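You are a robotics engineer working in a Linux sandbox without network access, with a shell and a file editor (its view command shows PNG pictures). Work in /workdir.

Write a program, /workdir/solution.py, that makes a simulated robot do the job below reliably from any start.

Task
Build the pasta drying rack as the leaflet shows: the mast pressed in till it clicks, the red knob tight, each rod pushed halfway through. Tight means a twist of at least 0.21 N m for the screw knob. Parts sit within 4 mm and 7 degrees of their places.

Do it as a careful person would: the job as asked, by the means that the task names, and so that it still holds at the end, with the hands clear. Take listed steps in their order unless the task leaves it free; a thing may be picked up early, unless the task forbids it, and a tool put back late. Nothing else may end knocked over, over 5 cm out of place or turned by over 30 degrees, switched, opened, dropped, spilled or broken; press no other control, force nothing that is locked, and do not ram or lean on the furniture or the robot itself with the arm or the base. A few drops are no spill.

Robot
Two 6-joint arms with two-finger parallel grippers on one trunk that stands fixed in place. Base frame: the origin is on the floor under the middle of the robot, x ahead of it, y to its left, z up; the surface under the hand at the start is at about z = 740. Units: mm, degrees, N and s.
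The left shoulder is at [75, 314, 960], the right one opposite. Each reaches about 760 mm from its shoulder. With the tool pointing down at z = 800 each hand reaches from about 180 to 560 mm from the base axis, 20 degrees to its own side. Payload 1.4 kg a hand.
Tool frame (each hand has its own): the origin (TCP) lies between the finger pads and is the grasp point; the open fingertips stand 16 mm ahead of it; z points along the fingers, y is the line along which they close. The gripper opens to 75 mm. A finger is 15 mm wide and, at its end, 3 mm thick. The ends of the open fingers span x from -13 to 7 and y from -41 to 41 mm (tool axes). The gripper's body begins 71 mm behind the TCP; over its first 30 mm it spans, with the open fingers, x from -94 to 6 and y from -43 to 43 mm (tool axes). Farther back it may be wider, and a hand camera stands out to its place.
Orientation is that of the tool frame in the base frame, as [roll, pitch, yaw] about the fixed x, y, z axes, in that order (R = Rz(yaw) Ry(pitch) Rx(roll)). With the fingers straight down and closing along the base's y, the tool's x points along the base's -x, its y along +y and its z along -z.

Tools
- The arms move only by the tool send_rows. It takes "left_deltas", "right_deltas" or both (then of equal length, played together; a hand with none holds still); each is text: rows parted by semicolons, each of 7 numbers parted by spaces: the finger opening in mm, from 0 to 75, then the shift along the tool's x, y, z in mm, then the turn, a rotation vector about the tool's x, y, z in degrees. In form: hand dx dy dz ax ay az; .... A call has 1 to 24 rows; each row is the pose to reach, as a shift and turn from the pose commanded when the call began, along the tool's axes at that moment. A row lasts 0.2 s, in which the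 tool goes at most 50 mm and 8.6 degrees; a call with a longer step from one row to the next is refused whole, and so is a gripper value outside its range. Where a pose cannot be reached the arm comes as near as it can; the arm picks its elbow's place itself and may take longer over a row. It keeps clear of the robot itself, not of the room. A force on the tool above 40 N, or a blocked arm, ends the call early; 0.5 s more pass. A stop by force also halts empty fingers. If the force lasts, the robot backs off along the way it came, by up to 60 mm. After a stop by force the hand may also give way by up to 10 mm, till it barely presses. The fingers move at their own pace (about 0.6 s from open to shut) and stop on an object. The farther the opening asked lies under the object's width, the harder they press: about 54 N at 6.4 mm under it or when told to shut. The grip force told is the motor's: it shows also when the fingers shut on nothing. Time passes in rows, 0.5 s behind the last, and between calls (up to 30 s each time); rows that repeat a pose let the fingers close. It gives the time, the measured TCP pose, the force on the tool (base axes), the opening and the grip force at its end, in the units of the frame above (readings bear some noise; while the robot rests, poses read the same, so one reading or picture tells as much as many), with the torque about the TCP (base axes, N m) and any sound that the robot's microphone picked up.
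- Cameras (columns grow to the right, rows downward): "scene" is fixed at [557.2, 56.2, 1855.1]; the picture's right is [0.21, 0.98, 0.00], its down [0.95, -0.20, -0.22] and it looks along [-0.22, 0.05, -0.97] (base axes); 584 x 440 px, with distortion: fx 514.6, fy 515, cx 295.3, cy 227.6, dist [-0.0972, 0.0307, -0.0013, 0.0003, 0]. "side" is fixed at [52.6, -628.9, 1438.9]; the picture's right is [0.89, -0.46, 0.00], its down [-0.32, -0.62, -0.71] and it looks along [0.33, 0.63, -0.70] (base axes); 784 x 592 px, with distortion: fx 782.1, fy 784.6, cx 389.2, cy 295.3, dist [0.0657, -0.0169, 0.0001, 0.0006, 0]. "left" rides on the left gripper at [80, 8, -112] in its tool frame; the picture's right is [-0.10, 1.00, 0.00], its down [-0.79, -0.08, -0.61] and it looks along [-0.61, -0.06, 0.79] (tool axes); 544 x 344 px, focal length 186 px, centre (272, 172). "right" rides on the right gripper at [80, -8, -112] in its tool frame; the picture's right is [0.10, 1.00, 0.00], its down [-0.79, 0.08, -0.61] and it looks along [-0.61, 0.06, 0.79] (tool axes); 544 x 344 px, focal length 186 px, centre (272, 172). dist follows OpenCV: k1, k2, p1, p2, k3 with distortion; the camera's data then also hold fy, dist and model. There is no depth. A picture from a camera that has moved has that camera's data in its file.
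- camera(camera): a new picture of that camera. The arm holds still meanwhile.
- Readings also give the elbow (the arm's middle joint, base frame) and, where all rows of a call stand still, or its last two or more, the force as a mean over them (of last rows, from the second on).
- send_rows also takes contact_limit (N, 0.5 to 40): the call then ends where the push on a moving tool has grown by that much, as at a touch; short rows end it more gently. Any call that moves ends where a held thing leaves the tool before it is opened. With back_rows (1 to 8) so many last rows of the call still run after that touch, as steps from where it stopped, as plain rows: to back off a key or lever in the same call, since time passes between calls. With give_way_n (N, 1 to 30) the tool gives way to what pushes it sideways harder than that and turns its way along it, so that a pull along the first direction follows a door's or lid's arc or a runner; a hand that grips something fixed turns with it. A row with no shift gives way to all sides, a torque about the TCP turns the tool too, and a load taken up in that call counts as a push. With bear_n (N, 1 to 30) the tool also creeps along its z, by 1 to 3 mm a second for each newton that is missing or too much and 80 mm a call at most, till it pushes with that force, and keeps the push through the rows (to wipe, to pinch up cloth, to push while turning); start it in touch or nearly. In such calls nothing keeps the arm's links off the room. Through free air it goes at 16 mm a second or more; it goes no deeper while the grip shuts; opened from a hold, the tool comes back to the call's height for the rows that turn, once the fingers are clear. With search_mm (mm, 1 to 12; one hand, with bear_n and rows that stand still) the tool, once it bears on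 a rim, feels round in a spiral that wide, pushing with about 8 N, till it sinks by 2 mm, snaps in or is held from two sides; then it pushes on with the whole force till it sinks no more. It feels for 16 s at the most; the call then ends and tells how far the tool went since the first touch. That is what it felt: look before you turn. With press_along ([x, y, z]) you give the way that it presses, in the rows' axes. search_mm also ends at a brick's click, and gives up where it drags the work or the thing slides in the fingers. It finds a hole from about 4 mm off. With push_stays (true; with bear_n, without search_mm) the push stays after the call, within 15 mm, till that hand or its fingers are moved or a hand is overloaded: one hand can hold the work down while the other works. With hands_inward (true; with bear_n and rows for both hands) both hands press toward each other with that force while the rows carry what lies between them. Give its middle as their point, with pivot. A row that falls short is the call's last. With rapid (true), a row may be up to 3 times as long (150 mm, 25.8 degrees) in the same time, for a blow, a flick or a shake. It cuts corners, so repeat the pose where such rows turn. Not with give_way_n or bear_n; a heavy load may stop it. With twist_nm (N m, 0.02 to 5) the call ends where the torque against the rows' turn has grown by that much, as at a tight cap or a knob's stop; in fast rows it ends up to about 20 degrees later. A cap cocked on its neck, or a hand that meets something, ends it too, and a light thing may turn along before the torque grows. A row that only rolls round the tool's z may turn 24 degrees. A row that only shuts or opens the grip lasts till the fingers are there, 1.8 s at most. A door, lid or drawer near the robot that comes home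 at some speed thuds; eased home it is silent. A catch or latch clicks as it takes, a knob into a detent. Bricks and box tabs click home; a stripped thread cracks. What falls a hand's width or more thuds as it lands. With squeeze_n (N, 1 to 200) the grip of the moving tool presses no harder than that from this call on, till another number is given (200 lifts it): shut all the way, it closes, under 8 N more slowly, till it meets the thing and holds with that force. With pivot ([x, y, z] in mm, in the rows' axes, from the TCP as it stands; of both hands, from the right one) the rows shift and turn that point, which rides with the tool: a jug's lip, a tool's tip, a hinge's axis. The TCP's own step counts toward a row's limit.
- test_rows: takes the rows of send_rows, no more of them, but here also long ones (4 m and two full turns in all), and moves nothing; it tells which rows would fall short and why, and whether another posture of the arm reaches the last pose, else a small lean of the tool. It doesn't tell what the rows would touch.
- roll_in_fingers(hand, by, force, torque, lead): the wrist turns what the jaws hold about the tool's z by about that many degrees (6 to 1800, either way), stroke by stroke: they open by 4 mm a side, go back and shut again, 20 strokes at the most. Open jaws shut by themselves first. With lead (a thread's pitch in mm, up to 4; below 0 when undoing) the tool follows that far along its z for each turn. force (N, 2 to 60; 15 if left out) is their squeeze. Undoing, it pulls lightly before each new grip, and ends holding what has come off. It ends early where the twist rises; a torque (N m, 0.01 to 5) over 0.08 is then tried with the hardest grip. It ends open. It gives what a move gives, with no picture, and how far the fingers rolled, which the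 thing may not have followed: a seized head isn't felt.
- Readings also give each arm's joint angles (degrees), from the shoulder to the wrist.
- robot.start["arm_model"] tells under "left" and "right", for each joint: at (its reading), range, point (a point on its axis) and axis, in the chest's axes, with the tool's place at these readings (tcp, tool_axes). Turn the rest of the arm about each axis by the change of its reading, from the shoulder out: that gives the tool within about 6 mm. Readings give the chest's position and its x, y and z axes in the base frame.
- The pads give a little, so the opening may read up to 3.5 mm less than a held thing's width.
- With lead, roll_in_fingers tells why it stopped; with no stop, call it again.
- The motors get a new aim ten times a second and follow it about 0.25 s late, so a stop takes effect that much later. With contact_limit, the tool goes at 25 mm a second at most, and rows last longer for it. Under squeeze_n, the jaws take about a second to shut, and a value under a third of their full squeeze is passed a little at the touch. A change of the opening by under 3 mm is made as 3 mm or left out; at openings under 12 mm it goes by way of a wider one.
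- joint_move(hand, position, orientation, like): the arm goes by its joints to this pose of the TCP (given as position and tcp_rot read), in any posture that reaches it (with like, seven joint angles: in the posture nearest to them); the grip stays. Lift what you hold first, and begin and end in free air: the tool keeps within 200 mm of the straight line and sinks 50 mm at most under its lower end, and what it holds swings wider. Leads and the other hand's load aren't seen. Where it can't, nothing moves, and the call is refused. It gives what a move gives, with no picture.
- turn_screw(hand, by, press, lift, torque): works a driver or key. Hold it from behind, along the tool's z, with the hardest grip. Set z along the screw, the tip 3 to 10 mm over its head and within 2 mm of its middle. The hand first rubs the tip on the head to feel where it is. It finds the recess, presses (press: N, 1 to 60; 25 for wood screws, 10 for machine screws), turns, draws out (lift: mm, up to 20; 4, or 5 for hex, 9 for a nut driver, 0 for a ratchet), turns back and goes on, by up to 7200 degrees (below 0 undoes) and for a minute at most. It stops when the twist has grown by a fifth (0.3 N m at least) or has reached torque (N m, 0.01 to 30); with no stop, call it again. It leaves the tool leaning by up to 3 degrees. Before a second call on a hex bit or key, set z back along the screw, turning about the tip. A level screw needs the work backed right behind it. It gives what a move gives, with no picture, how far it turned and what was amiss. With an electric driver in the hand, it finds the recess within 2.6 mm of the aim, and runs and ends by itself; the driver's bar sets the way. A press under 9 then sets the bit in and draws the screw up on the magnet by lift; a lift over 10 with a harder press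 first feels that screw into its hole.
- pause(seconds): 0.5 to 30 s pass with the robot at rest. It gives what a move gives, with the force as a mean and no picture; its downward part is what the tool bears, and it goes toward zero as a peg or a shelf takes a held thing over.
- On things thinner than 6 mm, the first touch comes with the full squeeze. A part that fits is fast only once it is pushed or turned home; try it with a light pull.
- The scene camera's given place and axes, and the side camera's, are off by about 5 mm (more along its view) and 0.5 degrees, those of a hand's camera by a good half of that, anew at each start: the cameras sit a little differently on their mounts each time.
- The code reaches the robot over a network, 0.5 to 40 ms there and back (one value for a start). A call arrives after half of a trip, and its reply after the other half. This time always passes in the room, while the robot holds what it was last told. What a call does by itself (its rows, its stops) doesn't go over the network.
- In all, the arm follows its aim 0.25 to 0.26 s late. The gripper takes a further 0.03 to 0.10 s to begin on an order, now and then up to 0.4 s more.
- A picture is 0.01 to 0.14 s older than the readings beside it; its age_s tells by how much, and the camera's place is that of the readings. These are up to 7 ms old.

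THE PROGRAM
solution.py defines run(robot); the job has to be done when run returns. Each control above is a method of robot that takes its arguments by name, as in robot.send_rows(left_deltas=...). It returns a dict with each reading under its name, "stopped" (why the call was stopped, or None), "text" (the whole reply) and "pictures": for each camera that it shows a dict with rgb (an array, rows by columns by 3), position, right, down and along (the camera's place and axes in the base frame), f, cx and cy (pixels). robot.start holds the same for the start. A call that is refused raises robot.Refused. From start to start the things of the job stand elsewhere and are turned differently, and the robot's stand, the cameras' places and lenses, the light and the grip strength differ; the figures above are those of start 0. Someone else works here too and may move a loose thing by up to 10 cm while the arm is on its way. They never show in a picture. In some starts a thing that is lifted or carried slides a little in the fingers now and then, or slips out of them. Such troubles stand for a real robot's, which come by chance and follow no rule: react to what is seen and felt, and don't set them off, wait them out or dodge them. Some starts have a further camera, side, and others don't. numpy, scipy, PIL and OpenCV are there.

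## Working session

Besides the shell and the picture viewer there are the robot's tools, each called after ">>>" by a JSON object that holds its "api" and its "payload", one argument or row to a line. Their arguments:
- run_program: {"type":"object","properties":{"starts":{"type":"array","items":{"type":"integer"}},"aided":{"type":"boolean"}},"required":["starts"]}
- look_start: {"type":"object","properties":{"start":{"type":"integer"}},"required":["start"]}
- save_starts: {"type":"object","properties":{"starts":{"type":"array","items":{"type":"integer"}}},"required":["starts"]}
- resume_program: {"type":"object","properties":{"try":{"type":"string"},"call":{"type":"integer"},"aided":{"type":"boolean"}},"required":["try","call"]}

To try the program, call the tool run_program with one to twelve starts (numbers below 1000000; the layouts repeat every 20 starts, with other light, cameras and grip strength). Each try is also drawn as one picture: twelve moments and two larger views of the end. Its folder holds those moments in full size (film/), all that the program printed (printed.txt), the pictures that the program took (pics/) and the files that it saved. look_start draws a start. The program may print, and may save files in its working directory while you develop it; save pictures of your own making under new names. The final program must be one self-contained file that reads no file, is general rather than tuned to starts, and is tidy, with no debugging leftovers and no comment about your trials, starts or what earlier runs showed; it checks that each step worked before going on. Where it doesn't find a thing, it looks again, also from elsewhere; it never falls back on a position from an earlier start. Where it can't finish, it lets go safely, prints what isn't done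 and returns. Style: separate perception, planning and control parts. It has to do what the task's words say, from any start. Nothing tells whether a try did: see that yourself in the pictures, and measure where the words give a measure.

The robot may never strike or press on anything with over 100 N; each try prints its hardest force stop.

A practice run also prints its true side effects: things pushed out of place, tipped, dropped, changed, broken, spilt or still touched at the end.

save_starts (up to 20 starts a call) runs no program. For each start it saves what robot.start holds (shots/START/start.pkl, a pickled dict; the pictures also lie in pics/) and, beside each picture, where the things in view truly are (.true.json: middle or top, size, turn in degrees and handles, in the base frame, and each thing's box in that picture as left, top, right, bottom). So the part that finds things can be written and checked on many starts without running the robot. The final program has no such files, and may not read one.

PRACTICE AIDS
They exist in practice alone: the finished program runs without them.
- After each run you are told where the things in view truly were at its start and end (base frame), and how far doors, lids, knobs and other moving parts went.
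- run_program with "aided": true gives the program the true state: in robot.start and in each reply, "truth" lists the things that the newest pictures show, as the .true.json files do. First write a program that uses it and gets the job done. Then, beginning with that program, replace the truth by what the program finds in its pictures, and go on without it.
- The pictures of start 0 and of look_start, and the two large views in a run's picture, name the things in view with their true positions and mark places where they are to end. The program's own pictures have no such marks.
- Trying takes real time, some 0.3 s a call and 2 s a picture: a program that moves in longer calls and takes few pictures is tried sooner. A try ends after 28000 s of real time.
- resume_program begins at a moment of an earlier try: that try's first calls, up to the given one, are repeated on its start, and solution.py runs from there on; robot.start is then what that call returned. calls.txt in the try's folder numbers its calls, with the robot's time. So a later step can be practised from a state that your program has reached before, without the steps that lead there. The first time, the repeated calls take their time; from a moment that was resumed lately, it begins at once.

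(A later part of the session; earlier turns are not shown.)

```bash
cd /workdir && cat src/h_*.py src/i_*.py
```

```text
# =====================================================================================
# Control: the robot, its soft arms and its cameras
# =====================================================================================

class Setback(Exception):
    """A step didn't go as planned; it may be tried afresh."""


class Unplannable(Setback):
    """No clear way was found; nothing has moved."""


class Stopped(Setback):
    """The arm was blocked."""


class Slipped(Setback):
    """The held part has left the fingers."""


def read_pose(readings, side):
    pose = shift(*readings[side + "_position"])
    pose[:3, :3] = Rotation.from_euler("xyz", readings[side + "_tcp_rot"], degrees=True).as_matrix()
    return pose


def read_motors(readings, side):
    """The motors' angles, from their own readings and that of the tool's pose, since both are rounded."""
    read, sign = readings[side + "_joint angles"], -1 if side == "left" else 1
    motors = np.array([sign * read[0], read[1], read[3], read[4], sign * (read[5] - 90), sign * read[6]])
    poses, weights = SHOULDERS[side] @ links(motors), np.repeat((0.4, 0.9), 3)
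    effect = weights[:, None] * joint_effects(poses, poses[6, :3, 3])
    return motors + np.linalg.solve(effect.T @ effect + np.eye(6), effect.T @ (weights * difference(read_pose(readings, side), poses[6])))


class Friction:
    """Learns how far each motor trails its aim: by a bias, and by a drag against the way that it goes."""

    def __init__(self):
        self.surplus, self.covariance = np.zeros((6, 2)), np.tile(np.diag([0.25, 0.2]) ** 2, (6, 1, 1))

    def lag(self, motors, ways):
        usual = JOINT_FRICTION + LOAD_FRICTION * np.abs(weight_torques(motors))
        return self.surplus[:, 0] + ways * (usual + self.surplus[:, 1])

    def forget(self, travel):
        kept = np.exp(-travel / 70)
        self.surplus *= kept
        self.covariance = self.covariance * kept ** 2 + Friction().covariance * (1 - kept ** 2 + 0.02)

    def learn(self, motors, ways, lag):
        """Takes in the lag of the joints that have just gone their ways (1 or -1; 0 for the others)."""
        rows = np.column_stack([np.abs(ways), ways])
        spread = np.einsum("jab,jb->ja", self.covariance, rows)
        gain = spread / ((spread * rows).sum(1, keepdims=True) + 0.15 ** 2)
        self.surplus += gain * np.clip(lag - self.lag(motors, ways), -0.7, 0.7)[:, None]
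        self.covariance -= gain[:, :, None] * spread[:, None]


class Arm:
    """Moves one arm in true joint angles. Its aims lead the motors by their friction and by the push that is wanted."""

    STEP_SCATTER = np.array([0.1, 0.2, 0.2, 0.15, 0.12, 0.15])

    def __init__(self, rig, side):
        self.rig, self.side, self.hand, self.friction = rig, side, Hand(side), Friction()
        rig.estimator.add(self.hand.parent, (6, 4, 4, 0.5, 0.7, 0.3))
        rig.estimator.add(self.hand, Hand.ERROR_SIGMA)
        self.hand.set_motors(read_motors(rig.readings, side))
        self.aim = self.hand.motors
        mount = inverse(read_pose(rig.readings, side)) @ given_pose(rig.readings["pictures"][side])
        self.camera = rig.estimator.add(Frame(mount, self.hand), (1.8, 1.8, 2.2, 0.3, 0.3, 0.3))
        self.opening, self.width, self.held, self.lifted = MAX_OPENING, MAX_OPENING, None, False

    @property
    def lag(self):
        return self.aim - self.hand.motors

    def take_readings(self, readings):
        motors = read_motors(readings, self.side)
        moved = np.abs(motors - self.hand.motors)
        self.hand.trail = np.where(moved > 0.15, -np.sign(self.aim - motors), self.hand.trail)
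        lag, band = self.aim - motors - self.carrying(self.hand.angles), 1.3 * self.friction.lag(motors, np.array([[-1], [1]]))
        self.hand.strain = JOINT_STIFFNESS * (np.clip(lag, band[0] - 0.2, band[1] + 0.2) + motors - self.aim)
        if moved.max() > 0.12:
            self.rig.estimator.fade(self.hand, moved.max())
            self.friction.forget(moved[1:].max())
        self.hand.set_motors(motors)
        self.hand.opening = readings[self.side + "_grip_width"]

    def send(self, aims, **options):
        """Sends the motors through the aims, one a row, with rows put in where a step is too long."""
        aims = np.vstack([self.aim, np.clip(aims, JOINT_RANGES[:, 0] + 0.3, JOINT_RANGES[:, 1] - 0.5)])
        aims[1:, 2] = np.maximum(aims[1:, 2], STRAIGHT_ELBOW)
        counts = np.ceil(self._strides(aims) / 1.15 + 1e-6).astype(int)
        aims = np.vstack([np.linspace(a, b, count + 1)[1:] for a, b, count in zip(aims, aims[1:], counts)])
        for chunk in np.array_split(aims, -(-len(aims) // 24)):
            local = inverse(links(self.aim)[6]) @ links(chunk)[:, 6]
            rows = np.hstack([local[:, :3, 3], Rotation.from_matrix(local[:, :3, :3]).as_rotvec(degrees=True)])
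            text = ";".join(f"{self.opening:.1f} " + " ".join(f"{value:.4f}" for value in row) for row in rows)
            self.aim = chunk[-1]
            reply = self.rig.call("send_rows", **{self.side + "_deltas": text}, **options)
            if reply["stopped"] or any("out of reach" in key for key in reply):
                self.anchor()
                if not reply["stopped"]:
                    self.hand.barred.append(self.hand.angles)
                    raise Setback("out of reach")
                raise (Slipped if self.held and self.hand.opening < self.width - 6 else Stopped)(str(reply["stopped"]))
        return reply

    def _strides(self, postures):
        """The steps between postures, as shares of a brisk row."""
        poses = links(postures)[:, 6]
        local = inverse(poses[:-1]) @ poses[1:]
        return np.max([np.linalg.norm(local[:, :3, 3], axis=1) / 40, np.abs(np.diff(postures, axis=0)).max(1) / 9,
                       np.degrees(Rotation.from_matrix(local[:, :3, :3]).magnitude()) / 7], axis=0)

    def anchor(self):
        """Makes the aim known again after the robot has changed it, by a move to where the tool is."""
        readings, self.aim = self.rig.readings, self.hand.motors
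        with contextlib.suppress(self.rig.robot.Refused):
            self.rig.call("joint_move", hand=self.side, position=readings[self.side + "_position"],
                          orientation=readings[self.side + "_tcp_rot"], like=readings[self.side + "_joint angles"])

    def lead(self, angles, force=(0, 0, 0), point=(0, 0, 0), torque=(0, 0, 0)):
        """How far the aims must lead for the tool to exert a force (N) at a point (tool frame) and a torque (N m)."""
        jacobian = self.hand.jacobian(angles, place(self.hand.pose_at(angles), point))
        return (np.degrees(jacobian[:3]).T @ force / 1000 + jacobian[3:].T @ torque) / JOINT_STIFFNESS

    def pushing(self, force, point=(0, 0, 0), torque=(0, 0, 0)):
        return functools.partial(self.lead, force=np.asarray(force, float), point=point, torque=np.asarray(torque, float))

    def carrying(self, angles):
        """The lead that bears the load's weight."""
        if not self.held or not self.lifted:
            return np.zeros(6)
        return self.lead(angles, EZ * WEIGHTS[self.held.kind], place(self.held.offset, self.held.shape.middle))

    def aim_for(self, angles, ways, push=None):
        """The aim that takes the joints, going their ways, to true angles. push(angles) gives the lead for a push."""
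        motors = self.hand.motors + self.hand.motors_for(angles) - self.hand.motors_for(self.hand.angles)
        return motors + self.friction.lag(motors, ways) + self.carrying(angles) + (push(angles) if push else 0)

    def follow(self, waypoints, pace=1.0, push=None, rest=1, free=True, **options):
        """Goes through true joint angles, easing in and out. If it goes free of all touch, it learns the friction."""
        hand, waypoints = self.hand, np.vstack([self.hand.angles, waypoints])
        if np.isnan(waypoints).any():
            raise Setback("out of reach")
        fine = np.vstack([waypoints[:1]] + [np.linspace(a, b, 9)[1:] for a, b in itertools.pairwise(waypoints)])
        along = np.r_[0, np.cumsum(self._strides(fine) + 1e-9)]
        count = int(np.ceil(along[-1] / pace + min(2.0, 4 * along[-1] / pace)))
        speeds = np.minimum(np.minimum(np.arange(count) + 0.7, np.arange(count)[::-1] + 0.5), 2.2)
        angles = np.column_stack([np.interp(np.cumsum(speeds) / speeds.sum() * along[-1], along, joint) for joint in fine.T])
        aims, start, ways = [], hand.motors, np.zeros(6)
        for before, after in itertools.pairwise([hand.angles, *angles]):
            ways = np.clip(ways + (after - before) / 0.08, -1, 1)
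            aims.append(self.aim_for(after, ways, push))
        self.ways = ways  # dev
        wanted = aims[-1] - self.friction.lag(hand.motors_for(angles[-1]), ways) - self.carrying(angles[-1])  # dev
        reply = self.send(aims + aims[-1:] * rest, **options)
        if free and not push and slackness(hand.angles) < 1.5:
            ways = np.trunc(ways)
            slid = (ways * (hand.motors - start) > 0.1) | (np.abs(hand.motors - start) > 3)
            stuck = ways * (self.lag - self.carrying(hand.angles) - self.friction.lag(hand.motors, ways)) > 0
            self.friction.learn(hand.motors, ways * (slid | stuck), self.lag - self.carrying(hand.angles))
        trace(self, start, wanted, free and not push)  # dev
        return reply

    def line(self, pose, pace=0.5, **options):
        """Takes the tool straight to a pose."""
        start = self.hand.pose
        miss = difference(pose, start)
        count = int(max(np.linalg.norm(miss[:3]) / 12, np.linalg.norm(miss[3:]) / 4)) + 1
        return self.follow(self.hand.angles_for(np.array([blend(start, pose, (k + 1) / count) for k in range(count)])), pace, **options)

    def trim(self, pose, point, tolerances, axes=None, tries=4):
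        """Brings a point of the tool to where it is when the tool has the pose, by the finer joints where they can.

        The tolerances are along and about the axes. Tells whether they were met.
        """
        weights = np.kron(np.eye(2), np.eye(3) if axes is None else axes[:3, :3].T) / np.asarray(tolerances, float)[:, None]
        for attempt in range(tries + 1):
            miss = weights @ difference(pose @ shift(*point), self.hand.pose @ shift(*point))
            note('    trim', attempt, miss * tolerances, level=2)  # dev
            if np.abs(miss).max() < 1 or attempt == tries:
                break
            effect = weights @ self.hand.jacobian(self.hand.angles, place(self.hand.pose, point))
            options = []
            for used in np.array(list(itertools.product((0, 1), repeat=6))[1:]):
                change = np.linalg.solve(effect.T @ effect * np.outer(used, used) + 0.1 * np.eye(6), used * (effect.T @ miss))
                scatter = (effect ** 2).sum(0) @ (used * self.STEP_SCATTER ** 2)
                options.append((((effect @ change - miss) ** 2).sum() + 0.1 * change @ change + 0.6 * scatter, change))
            self.follow([self.hand.angles + min(options, key=lambda option: option[0])[1]], rest=0)
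        return np.abs(miss).max() < 1

    def slacken(self):
        """Sets the aims so that the arm pushes on nothing."""
        self.send([self.aim_for(self.hand.angles, np.zeros(6))])

    def set_opening(self, opening, **options):
        self.opening = opening
        self.send([self.aim] * 2, **options)


class Rig:
    """The robot with all that is known of its arms and cameras."""

    def __init__(self, robot):
        self.robot, self.readings, self.estimator = robot, dict(robot.start), Estimator()
        self.arms = {side: Arm(self, side) for side in SHOULDERS}
        self.cameras, self.casts, self.heard = {}, {}, ""
        for name in ("scene", *self.arms):
            data = robot.start["pictures"][name]
            self.casts[name] = colour_cast(data["rgb"])
            self.cameras[name] = (self.arms[name].camera if name in self.arms
                                  else self.estimator.add(Frame(given_pose(data)), (4, 4, 8, 0.45, 0.45, 0.45)))
        self.blanks = {name: self.picture(name, robot.start["pictures"][name]).blank() for name in self.cameras}

    def other(self, arm):
        return self.arms["left" if arm.side == "right" else "right"]

    def call(self, name, **arguments):
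        reply = getattr(self.robot, name)(**arguments)
        self.readings.update(reply)
        self.heard += str(reply.get("heard", ""))
        for arm in self.arms.values():
            arm.take_readings(self.readings)
        return reply

    def picture(self, name, data=None):
        data = data or self.robot.camera(camera=name)["pictures"][name]
        return self.screened(Picture(self.cameras[name], data, self.casts[name]))

    def screened(self, picture):
        """The picture, with the robot as it now stands in the way of its view."""
        picture.screens = [STAND] + [body for arm in self.arms.values() for body in arm_bodies(arm.hand)]
        return picture


# =====================================================================================
# Perception: keeping track of the table and of the parts
# =====================================================================================

GRIPPED_SIGMA = np.array([0.8, 0.3, 0.8, 0.4, 1.2, 0.4])
SLID_SIGMA = np.array([5, 0.3, 5, 0.4, 6, 0.4])


def sees(found, *bodies, least=10):
    """Whether some picture shows the bodies where they are thought to be."""
    return any(share > 0.6 and count >= least for share, count in (edges.support(*bodies) for edges in found))


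class Bench:
    """What is known of the table and the parts, kept up to date from pictures."""

    def __init__(self, rig):
        self.rig, self.estimator = rig, rig.estimator
        self.table = self.leaflet = self.rest = None
        self.parts, self.lies, self.astray = [], {}, set()

    @property
    def fittings(self):
        return [body for body in (self.leaflet, self.rest) if body]

    @property
    def known(self):
        return [part for part in self.parts if not any(part is lost or part.rides_on(lost) for lost in self.astray)]

    @property
    def missing(self):
        """The kinds of the parts that have to be sought."""
        found = collections.Counter(part.kind for part in self.parts if part not in self.astray)
        return list((collections.Counter(KIT) - found).elements())

    def loose(self, kind):
        return [part for part in self.lies if part.kind == kind]

    def with_riders(self, base):
        return [base] + [part for part in self.parts if part.rides_on(base)]

    @property
    def rack(self):
        """The foot and all that is on it; nothing if the foot has to be sought."""
        return [part for foot in self.loose("foot") for part in self.with_riders(foot)]

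    def room(self, arm, without=(), other_arm=True, also=()):
        other = self.rig.other(arm)
        bodies = [part for part in self.parts if part not in (arm.held, *without) and (other_arm or part is not other.held)]
        bodies += [STAND, *furniture(self.table), *self.fittings, *also]
        return Room(arm.hand, bodies + arm_bodies(other.hand) * other_arm)

    def rooms(self):
        """Each arm's room, with the other arm out of the way."""
        return [self.room(arm, other_arm=False) for arm in self.rig.arms.values()]

    def lay(self, part, lie, pose, sigma=LYING_SIGMA):
        """From now on the part lies on the table, at about the pose."""
        middle, axes = place(pose, part.shape.middle), pose[:3, :3] @ lie.pose[:3, :3].T
        pose = lie.at(*middle[:2], heading(axes[:, 0]))
        self.estimator.restart(part, pose, sigma, axes=shift(*middle))
        self.lies[part] = lie
        self.astray.discard(part)

    def unsettle(self, part, distance, angle):
        """A lying part may have slid and turned by about so much."""
        self.estimator.loosen(part, (distance, distance, 0, 0, 0, angle), shift(*part.middle))

    def jolt(self, distance, angle):
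        """The rack may have been pushed by about so much."""
        for foot in self.loose("foot"):
            self.unsettle(foot, distance, angle)

    def lose(self, part):
        """The part is not where it was thought to be. It stays there as an obstacle till it is found."""
        self.estimator.hand_over(part, None)
        self.lies.pop(part, None)
        self.astray.add(part)

    def _fit(self, pictures, unsure=(), guide=0, gone=0.0):
        """Fits all that is known to the pictures. The unsure bodies are first sought widely in the guiding picture."""
        estimator, bodies = self.estimator, self.known
        others = bodies + self.fittings[:1]
        for picture in pictures:
            blurs = {body: estimator.vagueness(picture, body) for body in bodies if body not in unsure}
            vague = [body for body, blur in blurs.items() if blur > 2.5]
            if 2 * len(vague) > np.count_nonzero(list(blurs.values())):
                gone = gone + estimator.scatter(picture, vague, others, (7, 4, 2.5, 1.5), caution=0.001)
        if unsure:
            gone = gone + estimator.scatter(pictures[guide], list(unsure), others)
        return estimator.fit(pictures, bodies, others, gone=gone)

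    def _fit_with_rack(self, pictures, unsure):
        """Like _fit. Where the rack fits badly, it is also tried whether it has been pushed away."""
        memory, found, rack = self.estimator.remember(), self._fit(pictures, unsure), self.rack
        if not rack or rack[0] in unsure or not any(share < 0.65 and count > 30 for share, count in (edges.support(*rack) for edges in found)):
            return found

        def pushed(guide):
            self.estimator.recall(memory)
            if guide is None:
                return self._fit(pictures, unsure)
            self.jolt(5, 5)
            return self._fit(pictures, [*unsure, *rack], guide)

        worths = {None: evidence(found, rack) + 10, **{guide: evidence(pushed(guide), rack) for guide in range(len(pictures))}}
        note('  rack pushed?', np.array(list(worths.values())))  # dev
        return pushed(max(worths, key=worths.get))

    def observe_held(self, part, pictures):
        """Like observe, for a part that may have slid or swung between the fingers."""
        estimator, hand, memory, trials = self.estimator, part.parent, self.estimator.remember(), []
        swings = (10, -10) if part.shape.size.max() < 50 else ()
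        for guide, swing in [(None, 0), *((k, 0) for k in range(len(pictures))), *((0, swing) for swing in swings)]:
            estimator.recall(memory)
            part.offset = shift(0, 0, 10) @ rot_y(swing) @ shift(0, 0, -10) @ part.offset
            estimator.loosen(part, GRIPPED_SIGMA if guide is None else SLID_SIGMA, hand.pose)
            found = self._fit(pictures, [] if guide is None else [part], guide)
            trials.append((evidence(found, [part]), part.offset))
        (usual, at_rest), (best, offset) = trials[0], max(trials, key=lambda trial: trial[0])
        moved = np.linalg.norm(place(offset, part.shape.corners) - place(at_rest, part.shape.corners), axis=1).max()
        note('  trials', np.array([trial[0] for trial in trials]), moved)  # dev
        estimator.recall(memory)
        if best > usual + 2.5 and moved > 1.5:
            part.offset = offset
            estimator.loosen(part, SLID_SIGMA / 2, hand.pose)
        else:
            estimator.loosen(part, GRIPPED_SIGMA, hand.pose)
        return self.observe(pictures=pictures)

    def observe(self, *names, pictures=None, unsure=()):
        """Takes pictures and fits all that is known to them. Gives the edges of those that fit; loses parts that don't."""
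        pictures = pictures or [self.rig.picture(name) for name in names]
        estimator = self.estimator
        while pictures and self.known:
            memory = estimator.remember()
            found = self._fit_with_rack(pictures, unsure)
            for edges in found:  # dev
                show(edges, estimator)  # dev
            poor = [edges for edges in found if len(edges) and edges.support()[0] < 0.45]
            strays = {part for edges in found if edges not in poor for part in self.lies if edges.belies(part)}
            if not poor and not strays:
                return found
            note('poor', len(poor), 'strays', [p.kind for p in strays])  # dev
            estimator.recall(memory)
            pictures = [edges.picture for edges in found if edges not in poor]
            for part in strays:
                self.lose(part)
            unsure = [body for body in unsure if body in self.known]
        return []

    def foresee(self, arm, angles, joint, postures, cameras):
        """For each posture of the other arm: how unsure the cameras would leave the part of a joint, with the arm at angles."""
        estimator, watcher, doubts = self.estimator, self.rig.other(arm), []
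        bodies = [body for body in self.known if np.linalg.norm(body.middle[:2] - joint.base.middle[:2]) < 200 or body is joint.part]

        def imagine(one, posture, names):
            estimator.fade(one.hand, 90)
            one.hand.set_motors(one.hand.motors_for(posture))
            for name in names:
                estimator.foreseen(self.rig.screened(self.rig.blanks[name]), bodies, self.known)

        present = estimator.remember()
        estimator.loosen(joint.part, GRIPPED_SIGMA * 2, arm.hand.pose)
        imagine(arm, angles, [arm.side])
        ready = estimator.remember()
        for posture in postures:
            imagine(watcher, posture, cameras)
            variances = np.diag(self.doubt(joint))
            doubts.append(np.sqrt(variances @ (1, 1, 0.1, 0.2, 0.2, 0.2 * (joint.part.kind not in ROUND))))
            estimator.recall(ready)
        estimator.recall(present)
        return np.array(doubts)

    def doubt(self, joint):
        """The covariance of the part's nose as seen from the base part, in the part's axes."""
        return self.estimator.doubt(joint.part, joint.base, joint.part.pose @ shift(*joint.nose))

    def _seek_rack(self, picture, foot):
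        """Tries the foot, with all that rides on it, where it was and at places round about."""
        estimator, rack, start = self.estimator, self.with_riders(foot), foot.pose
        memory, best = estimator.remember(), (0.75, None)
        for x, y, yaw in [(0, 0, 0), *itertools.product((0, -60, 60), (0, -60, 60), (0, -25, 25))]:
            self.lay(foot, table_lie("foot"), shift(x, y, 0) @ start @ rot_z(yaw), LYING_SIGMA * (3, 3, 1, 1, 1, 1))
            gone = estimator.scatter(picture, [foot], rack, (10, 6, 4)) + estimator.scatter(picture, rack, self.known)
            share, count = estimator.fit([picture], rack, self.known, gone=gone)[0].support()
            best = max(best, (share * (count > 80), foot.pose), key=lambda trial: trial[0])
            estimator.recall(memory)
            if best[0] > 0.88:
                break
        self.lose(foot)
        if best[1] is not None:
            self.lay(foot, table_lie("foot"), best[1])
            self._fit([picture])
            note('found the rack', foot.middle, best[0])  # dev

    def search(self, picture, window=WHOLE_TABLE, any_lie=False):
        """Looks for the missing parts in a picture, and fits those that it finds."""
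        for foot in [part for part in self.astray if len(self.with_riders(part)) > 1]:
            self._seek_rack(picture, foot)
        known, fresh = self.known + self.fittings, []
        for body, lie in find_parts(picture, self.missing, known, window, any_lie):
            part = min((part for part in self.astray if part.kind == body.kind), default=body,
                       key=lambda part: np.linalg.norm(part.middle - body.middle))
            if part is body:
                self.parts.append(part)
            turns = [body.pose @ rot_z(yaw) for yaw in (range(0, 360, 90) if part.kind == "foot" else (0,))]
            self.lay(part, lie, max(turns, key=lambda pose: pose[:3, 0] @ part.pose[:3, 0]), LYING_SIGMA * (3, 3, 1, 1, 1, 1))
            fresh.append(part)
            note('found', part.kind, part.middle, lie.usual)  # dev
        if fresh:
            show(self.estimator.fit([picture], fresh, known + fresh, (3, 2))[0], self.estimator)  # dev only
            self.estimator.fit([picture], fresh, known + fresh, (3, 2))  # final only
        rods = [rod for rod in self.loose("rod") if self.lies[rod].usual]
        if len(rods) == KIT.count("rod"):
            middle = np.mean([rod.middle for rod in rods], axis=0)
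            self.rest = Body("rod rest", shift(*middle[:2], TABLE_Z) @ rot_z(heading(rods[0].pose[:3, 2]) + 90))

    def map_table(self, picture):
        """Notes the table's edges and the leaflet."""
        view = TopView(picture, [])
        span = view.table_span()
        if span is not None:
            self.table = span if self.table is None else np.array([np.minimum(self.table[0], span[0]),
                                                                   np.maximum(self.table[1], span[1])])
            self.leaflet = view.leaflet(self.table) or self.leaflet
```

```bash
cd /workdir && cat src/j_*.py
```

```text
# =====================================================================================
# Control: moving about, looking round and handling parts
# =====================================================================================

SURVEY = ((340, 330, 10, -12), (360, 120, -50, 5), (450, 230, 15, 18), (270, 200, -80, -10), (300, 470, 20, -20),
          (260, 60, -20, -25), (480, 400, 0, 20), (450, 60, -20, 25))
GOOD_PLAN = -24
ELBOW_ROOM = Shape(MAT).add_solid(drum(150, both(50)))


class Worker:
    """The skills that all the steps share."""

    def __init__(self, robot):
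        self.rig = Rig(robot)
        self.bench, self.estimator, self.arms = Bench(self.rig), self.rig.estimator, list(self.rig.arms.values())

    def load(self, arm):
        return load_balls(arm.held, arm.held.offset) if arm.held else ()

    def go(self, arm, angles, opening=None, sweep=()):
        """Takes the arm to a posture by a clear path. The other arm makes way for that, and for the sweep of tool poses."""
        if np.isnan(angles).any():
            raise Setback("out of reach")
        opening, other = arm.opening if opening is None else opening, self.rig.other(arm)
        if opening < arm.opening and self.bench.room(arm).clearance(arm.hand.angles, opening) > TRANSIT_MARGIN:
            arm.set_opening(opening)
        widest, postures = max(arm.hand.opening, opening), np.vstack([angles, *map(arm.hand.angles_for, sweep)])
        postures, load = postures[~np.isnan(postures).any(1)], self.load(arm)
        gaps = [Room(arm.hand, bodies).clearance(postures, widest, load) for bodies in (arm_bodies(other.hand), [])]
        coming = [body for posture in postures for body in arm_bodies(arm.hand, posture, widest)]
        coming += [arm.held.at(arm.hand.pose_at(posture) @ arm.held.offset) for posture in postures if arm.held]
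        if (gaps[0] < np.minimum(gaps[1], TRANSIT_MARGIN) - 0.5).any():
            self.park(other, coming)
        if travel(angles, arm.hand.angles) < 15 and opening == arm.opening:
            return
        path = self.bench.room(arm).path(arm.hand.angles, angles, widest, load)
        if path is None:
            self.park(other, coming)
            path = self.bench.room(arm).path(arm.hand.angles, angles, widest, load)
        if path is None:
            arm.hand.barred.append(angles)
            raise Unplannable("no clear path")
        arm.opening = opening
        arm.follow(path[1:], 0.8 if arm.held else 1.0)

    def park(self, arm, coming=()):
        """Folds the arm up, clear of what is coming, where it hides least of the table from the scene camera."""
        if np.abs(arm.hand.angles - FOLDED)[1:4].max() < 6 and not coming:
            return
        room, outward = self.bench.room(arm), 1 if arm.side == "left" else -1
        spots = np.stack(np.meshgrid(*np.linspace(*self.bench.table, 16).T, TABLE_Z), -1).reshape(-1, 3)
        eye, options = self.rig.cameras["scene"].pose[:3, 3], []
        for swing in range(0, 91, 15):
            angles = FOLDED + (outward * swing, 0, 0, 0, 0, 0)
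            if room.without([], coming).clearance(angles, arm.hand.opening, self.load(arm)) > TRANSIT_MARGIN + 3:
                options.append((hidden(eye, spots, arm_bodies(arm.hand, angles), 15).sum() + swing / 40, swing, angles))
        for *_, angles in sorted(options)[:3]:
            path = room.path(arm.hand.angles, angles, arm.hand.opening, self.load(arm))
            if path is not None:
                arm.follow(path[1:])
                return
        raise Unplannable("no clear path to fold the arm")

    def withdraw(self, arm, distance=HOVER):
        """Draws the open hand straight away from what it has let go of."""
        pose = arm.hand.pose
        ways = unit([-pose[:3, 2], EZ, EZ - pose[:3, 2], -pose[:3, 2] * (1, 1, 0.1), -pose[:3, 2] - pose[:3, 0], -pose[:3, 0]])
        lines = np.array([[shift(*way * distance * share) @ pose for share in (0.2, 0.45, 0.7, 1)] for way in ways])
        angles = arm.hand.angles_for(lines)
        gaps = self.bench.room(arm).clearance(angles, arm.hand.opening, floor=False).reshape(lines.shape[:2])
        worths = np.minimum(gaps.min(1), 4) * 4 + np.minimum(gaps[:, -1], 14) + np.minimum(arm.hand.leeway(angles).min(1), 3) * 4
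        arm.line(lines[(worths - 0.3 * np.arange(len(ways))).argmax(), -1], free=False)

    def look_round(self, first=False, thorough=True):
        """Looks for the missing parts: with the scene camera, then, if thorough, with the hands' from more and more places."""
        bench, free = self.bench, [arm for arm in self.arms if thorough and not arm.held]
        for arm in self.arms:
            with contextlib.suppress(Unplannable):
                self.park(arm)
        picture = self.rig.picture("scene")
        if first:
            bench.map_table(picture)
        bench.observe(pictures=[picture])
        bench.search(picture, any_lie=not first)
        for arm in free:
            mirror = 1 if arm.side == "left" else -1
            for number, (x, y, azimuth, tilt) in enumerate(SURVEY):
                if not bench.missing and not (first and number < 3):
                    break
                angles = arm.hand.angles_for(shift(x, mirror * y, TABLE_Z + 170) @ tool_axes(mirror * azimuth, tilt))
                if arm.hand.leeway(angles) > 4 and bench.room(arm).clearance(angles, MAX_OPENING) > 20:
                    with contextlib.suppress(Unplannable):
                        self.go(arm, angles)
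                    for edges in bench.observe(arm.side):
                        if bench.missing and edges.support()[1] > 100:
                            bench.search(edges.picture, any_lie=not first)
            with contextlib.suppress(Unplannable):
                self.park(arm)

    def survey(self):
        self.bench.map_table(self.rig.picture("scene", self.rig.robot.start["pictures"]["scene"]))
        if self.bench.table is None:
            raise Setback("the table doesn't show")
        self.look_round(first=True)

    def find(self, kind):
        """The lying parts of a kind, sought afresh if there are none."""
        if not self.bench.loose(kind):
            self.look_round()
        if not self.bench.loose(kind):
            raise Setback(f"the {kind} can't be found")
        return self.bench.loose(kind)

    def confirm(self, arm, part, distance=2.5, angle=3):
        """Looks at a lying part from close by. Tells whether it is still there; if not, seeks it round about."""
        before, middle = part.pose, part.middle
        self.bench.unsettle(part, distance, angle)
        picture = self.rig.picture(arm.side)
        if not sees(self.bench.observe(pictures=[picture], unsure=self.bench.with_riders(part)), part):
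            self.bench.lose(part)
        if self.bench.astray:
            self.bench.search(picture, (middle[:2] - 260, middle[:2] + 260), any_lie=True)
        miss = difference(part.pose @ shift(*part.shape.middle), before @ shift(*part.shape.middle))
        return part in self.bench.lies and np.linalg.norm(miss[:3]) < 10 and np.linalg.norm(miss[3:]) < 10

    def close_on(self, arm, tool, width, name):
        """Trims the hand to the tool pose and shuts the fingers on something of that width."""
        hand = arm.hand
        arm.trim(tool, (0, 0, 12), (1.2, 1.2, 0.8, 2, 2, 2), tries=3)
        note('at grip', difference(hand.pose, tool))  # dev
        if np.linalg.norm(difference(hand.pose, tool)[:3]) > 7:
            self.withdraw(arm)
            raise Setback(f"the fingers didn't get round the {name}")
        arm.set_opening(0)
        note('grip width', hand.opening, width)  # dev
        if not -5 < hand.opening - width < 2.5:
            arm.set_opening(min(MAX_OPENING, max(open_width(width), hand.opening + 12)))
            self.withdraw(arm)
            raise Setback(f"the fingers missed the {name}")

    def take(self, part, plan):
        """Grips a lying part as planned and lifts it."""
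        arm = self.rig.arms[plan.side]
        note('take', part.kind, plan.side, plan.score, plan.grip[:3, 3], (part.pose @ plan.grip)[:3, 2])  # dev
        self.go(arm, arm.hand.angles_for(way_up(part.pose @ plan.grip)[-1]), open_width(plan.width), [part.pose @ plan.grip])
        if not self.confirm(arm, part):
            raise Setback(f"the {part.kind} has been moved")
        tool, above, _ = way_up(part.pose @ plan.grip)
        if self.bench.room(arm).clearance(arm.hand.angles_for(np.array([tool, above])), arm.opening, floor=False).min() < -2:
            raise Setback(f"the hand has no room at the {part.kind}")
        arm.line(above, 0.7)
        arm.line(shift(0, 0, 2) @ tool, 0.35)
        self.close_on(arm, tool, plan.width, part.kind)
        self.hold(arm, part)
        arm.lifted = True
        arm.follow(arm.hand.angles_for(way_up(tool)[1:]), 0.5)
        self.inspect(arm)
        return arm

    def hold(self, arm, part):
        """From now on the part rides on the hand, squared and centred by the fingers."""
        arm.held, arm.width = part, arm.hand.opening
        self.bench.lies.pop(part, None)
        self.estimator.hand_over(part, arm.hand)
        self.estimator.loosen(part, (0.7, 4, 0.7, 3, 1, 3), arm.hand.pose)
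        across = part.offset[:3, np.abs(part.offset[1, :3]).argmax()]
        if part.kind in ROUND and abs(part.offset[1, 2]) < 0.7:
            across = unit(EY - part.offset[:3, 2] * part.offset[1, 2])
        squared = turn(np.degrees(cross(across, EY) * np.sign(across[1]))) @ part.offset
        squared[1, 3] -= place(squared, part.shape.middle)[1]
        self.estimator.assume(part, arm.hand.pose @ squared, (99, 0.6, 99, 0.8, 99, 0.8), arm.hand, arm.hand.pose)

    def inspect(self, arm, *cameras):
        """Measures how the held part sits in the fingers, with the hand's camera and others. Gives the pictures' edges."""
        part = arm.held
        if arm.hand.opening < arm.width - 5:
            raise Slipped(f"the {part.kind} has slipped out")
        before = part.offset  # dev
        edges = self.bench.observe_held(part, [self.rig.picture(name) for name in (arm.side, *cameras)])
        note('in hand', difference(part.offset, before), np.array([one.support(part) for one in edges]).ravel())  # dev
        return edges

    def let_go(self, arm, parent=None):
        """Opens the fingers; the part stays where it is."""
        arm.lifted = False
        arm.slacken()
        self.estimator.hand_over(arm.held, parent)
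        arm.held = None
        arm.set_opening(open_width(arm.width))

    def delivery(self, arm, destination):
        """The plan for taking the held part to a destination with the grip as it is."""
        grip = Grips(inverse(arm.held.offset)[None], np.array([arm.width]), np.zeros(1))
        return best_delivery(self.bench.room(arm, other_arm=False), arm.held, grip, destination)

    def set_down(self, arm, places):
        """Puts the held part on the table, at one of the places."""
        part, plan = arm.held, places and self.delivery(arm, places)
        if not plan:
            raise Setback(f"no place for the {part.kind}")
        hover, lying = places.poses[plan.variant]
        note('set down', part.kind, plan.score, lying[:3, 3])  # dev
        self.go(arm, arm.hand.angles_for(hover @ plan.grip), sweep=[lying @ plan.grip])
        self.inspect(arm)
        tool = lying @ inverse(part.offset)
        arm.line(shift(0, 0, 6) @ tool)
        arm.trim(shift(0, 0, 3) @ tool, part.offset[:3, 3], (6, 6, 1.5, 1.5, 1.5, 5), tries=2)
        arm.line(shift(0, 0, -1.5) @ tool, 0.15, free=False)
        self.let_go(arm)
        self.bench.lay(part, table_lie(part.kind), shift(*(part.pose - lying)[:3, 3]) @ lying)
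        self.withdraw(arm)
        self.confirm(arm, part)

    def drag(self, part, drag):
        """Draws a part along the table with the shut fingertips, and finds it again."""
        arm, above = self.rig.arms[drag.side], shift(0, 0, RISE)
        hook = inverse(part.pose) @ drag.tool
        note('drag', part.kind, drag.side, drag.score, drag.tool[:3, 3], drag.tool[:3, 2], drag.way, drag.force)  # dev
        for neighbour in drag.bumps:
            self.clear_away(neighbour, [*swept(part, shift(*drag.way) @ part.pose), Body("room", shift(*part.middle), shape=ELBOW_ROOM)])
        self.go(arm, arm.hand.angles_for(above @ drag.tool), 0, [drag.tool, shift(*drag.way) @ drag.tool])
        self.bench.observe(arm.side)
        if part not in self.bench.lies:
            raise Setback(f"the {part.kind} has been moved")
        tool = shift(*(part.pose @ hook - drag.tool)[:3, 3]) @ drag.tool
        start, push = shift(0, 0, 2 * drag.force) @ tool, arm.pushing(-drag.force * EZ, (0, 0, 16))
        arm.line(start, 0.35)
        arm.trim(start, (0, 0, 16), (2.5, 2.5, 1.5, 4, 4, 4), tries=2)
        arm.line(tool, 0.2, push=push, free=False)
        arm.line(shift(*drag.way) @ tool, 0.25, push=push, free=False)
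        arm.line(shift(*drag.way - 5 * unit(drag.way) + RISE * EZ) @ tool, free=False)
        self.bench.lay(part, self.bench.lies[part], shift(*drag.way) @ part.pose)
        self.bench.lose(part)
        self.look_round()

    def put_aside(self, arm, destination=None, keep_clear=()):
        """Lays the held part on the table, at best where it can be gripped for the destination."""
        rooms, table = self.bench.rooms(), self.bench.table
        places = destination and staging(rooms, arm.held, destination, table, keep_clear)
        if not places or not self.delivery(arm, places):
            places = staging(rooms, arm.held, None, table, keep_clear)
        self.set_down(arm, places)

    def clear_away(self, part, keep_clear):
        """Moves a lying part to a free place."""
        rooms = self.bench.rooms()
        places = staging(rooms, part, None, self.bench.table, keep_clear)
        plan = places and best_plan(rooms, part, places)
        if not plan:
            raise Unplannable(f"the {part.kind} is in the way")
        self.set_down(self.take(part, plan), places)

    def fetch(self, kind, destination):
        """Gets a part into a hand, by a grip that will do for the destination. A part that lies badly is first laid anew."""
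        for arm in (arm for arm in self.arms if arm.held):
            if arm.held.kind == kind and self.delivery(arm, destination):
                return arm
            self.put_aside(arm, destination if arm.held.kind == kind else None)
        for moves in range(6):
            parts, rooms = self.find(kind), self.bench.rooms()
            plans = {part: best_plan(rooms, part, destination) for part in parts}
            parts.sort(key=lambda part: -plans[part].score if plans[part] else -3 * HOPELESS)
            part, plan = parts[0], plans[parts[0]]
            if plan and plan.score > GOOD_PLAN - 8 * moves:
                return self.take(part, plan)
            places = {part: staging(rooms, part, destination, self.bench.table) for part in parts[:2]}
            detours = {part: best_plan(rooms, part, places[part]) for part in places if places[part]}
            note('fetch', kind, plan and plan.score, [one and one.score for one in detours.values()])  # dev
            detour, loose = best_of(detours.values()), [one for one in self.bench.lies if one.kind != "foot"]
            if plan and (not detour or detour.score < plan.score + 4):
                return self.take(part, plan)
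            if detour:
                part = next(part for part in detours if detours[part] is detour)
                self.set_down(self.take(part, detour), places[part])
            elif neighbour := hindrance(rooms, part, loose):
                self.clear_away(neighbour, [Body("room", shift(*part.middle), shape=ELBOW_ROOM)])
            elif drag := best_drag(rooms, part, self.bench.table, loose):
                self.drag(part, drag)
            else:
                break
        raise Setback(f"the {kind} can't be gripped")

    def disengage(self, arm):
        """After a setback: notes whether the load is gone, opens empty fingers and gets away from what is near."""
        if arm.held and arm.hand.opening < arm.width - 5:
            self.bench.lay(arm.held, table_lie(arm.held.kind), arm.held.pose)
            self.bench.lose(arm.held)
            arm.held = None
        arm.slacken()
        if not arm.held and arm.opening < 10:
            arm.set_opening(open_width(max(arm.hand.opening, 21)))
        if self.bench.room(arm).clearance(arm.hand.angles, arm.hand.opening, self.load(arm)) < 4:
            self.withdraw(arm)

    def recover(self, afresh):
        """Gets ready for another try at a step; afresh, with empty hands and a new look at everything."""
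        for arm in self.arms:
            self.disengage(arm)
        if self.bench.astray or afresh:
            self.look_round()
        for arm in self.arms:
            if arm.held and afresh:
                self.put_aside(arm)

    def stand_down(self):
        """Leaves the hands empty and clear, as far as that can be done."""
        for action, arm in itertools.product((self.disengage, self.put_aside, self.park), self.arms):
            with contextlib.suppress(Setback):
                if arm.held or action != self.put_aside:
                    action(arm)

    def watch(self, arm, joint, elsewhere=False):
        """Brings the other hand's camera to where it best shows the joint's two parts meet. Gives the cameras that watch."""
        watcher, lefts = self.rig.other(arm), np.linspace(joint.stop, joint.length, 4)
        above = ["scene"] * int(joint.sideways)
        sweep = [body for left in lefts for body in arm_bodies(arm.hand, arm.hand.angles_for(joint.tool(left)), open_width(arm.width))]
        room = self.bench.room(watcher, also=sweep + [joint.part.at(joint.pose(left)) for left in lefts])
        postures = viewpoints(room, watcher.camera.offset, place(joint.pose(joint.depth), joint.nose), joint.way)
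        costs = self.bench.foresee(arm, arm.hand.angles_for(joint.tool(joint.depth + 4)), joint, postures, [watcher.side, *above])
        note('doubts', np.sort(costs)[[0, len(costs) // 2, -1]] if len(costs) else None)  # dev
        ways = travel(postures, watcher.hand.angles)
        costs = costs * (1 + np.minimum(ways, 200) / 1500 + elsewhere * (ways < 40))
        for angles in postures[np.argsort(costs)[:4]]:
            path = self.bench.room(watcher).path(watcher.hand.angles, angles, watcher.hand.opening)
            if path is not None:
                if travel(angles, watcher.hand.angles) > 1:
                    watcher.follow(path[1:])
                return [watcher.side, *above]
        self.park(watcher)
        return above
```

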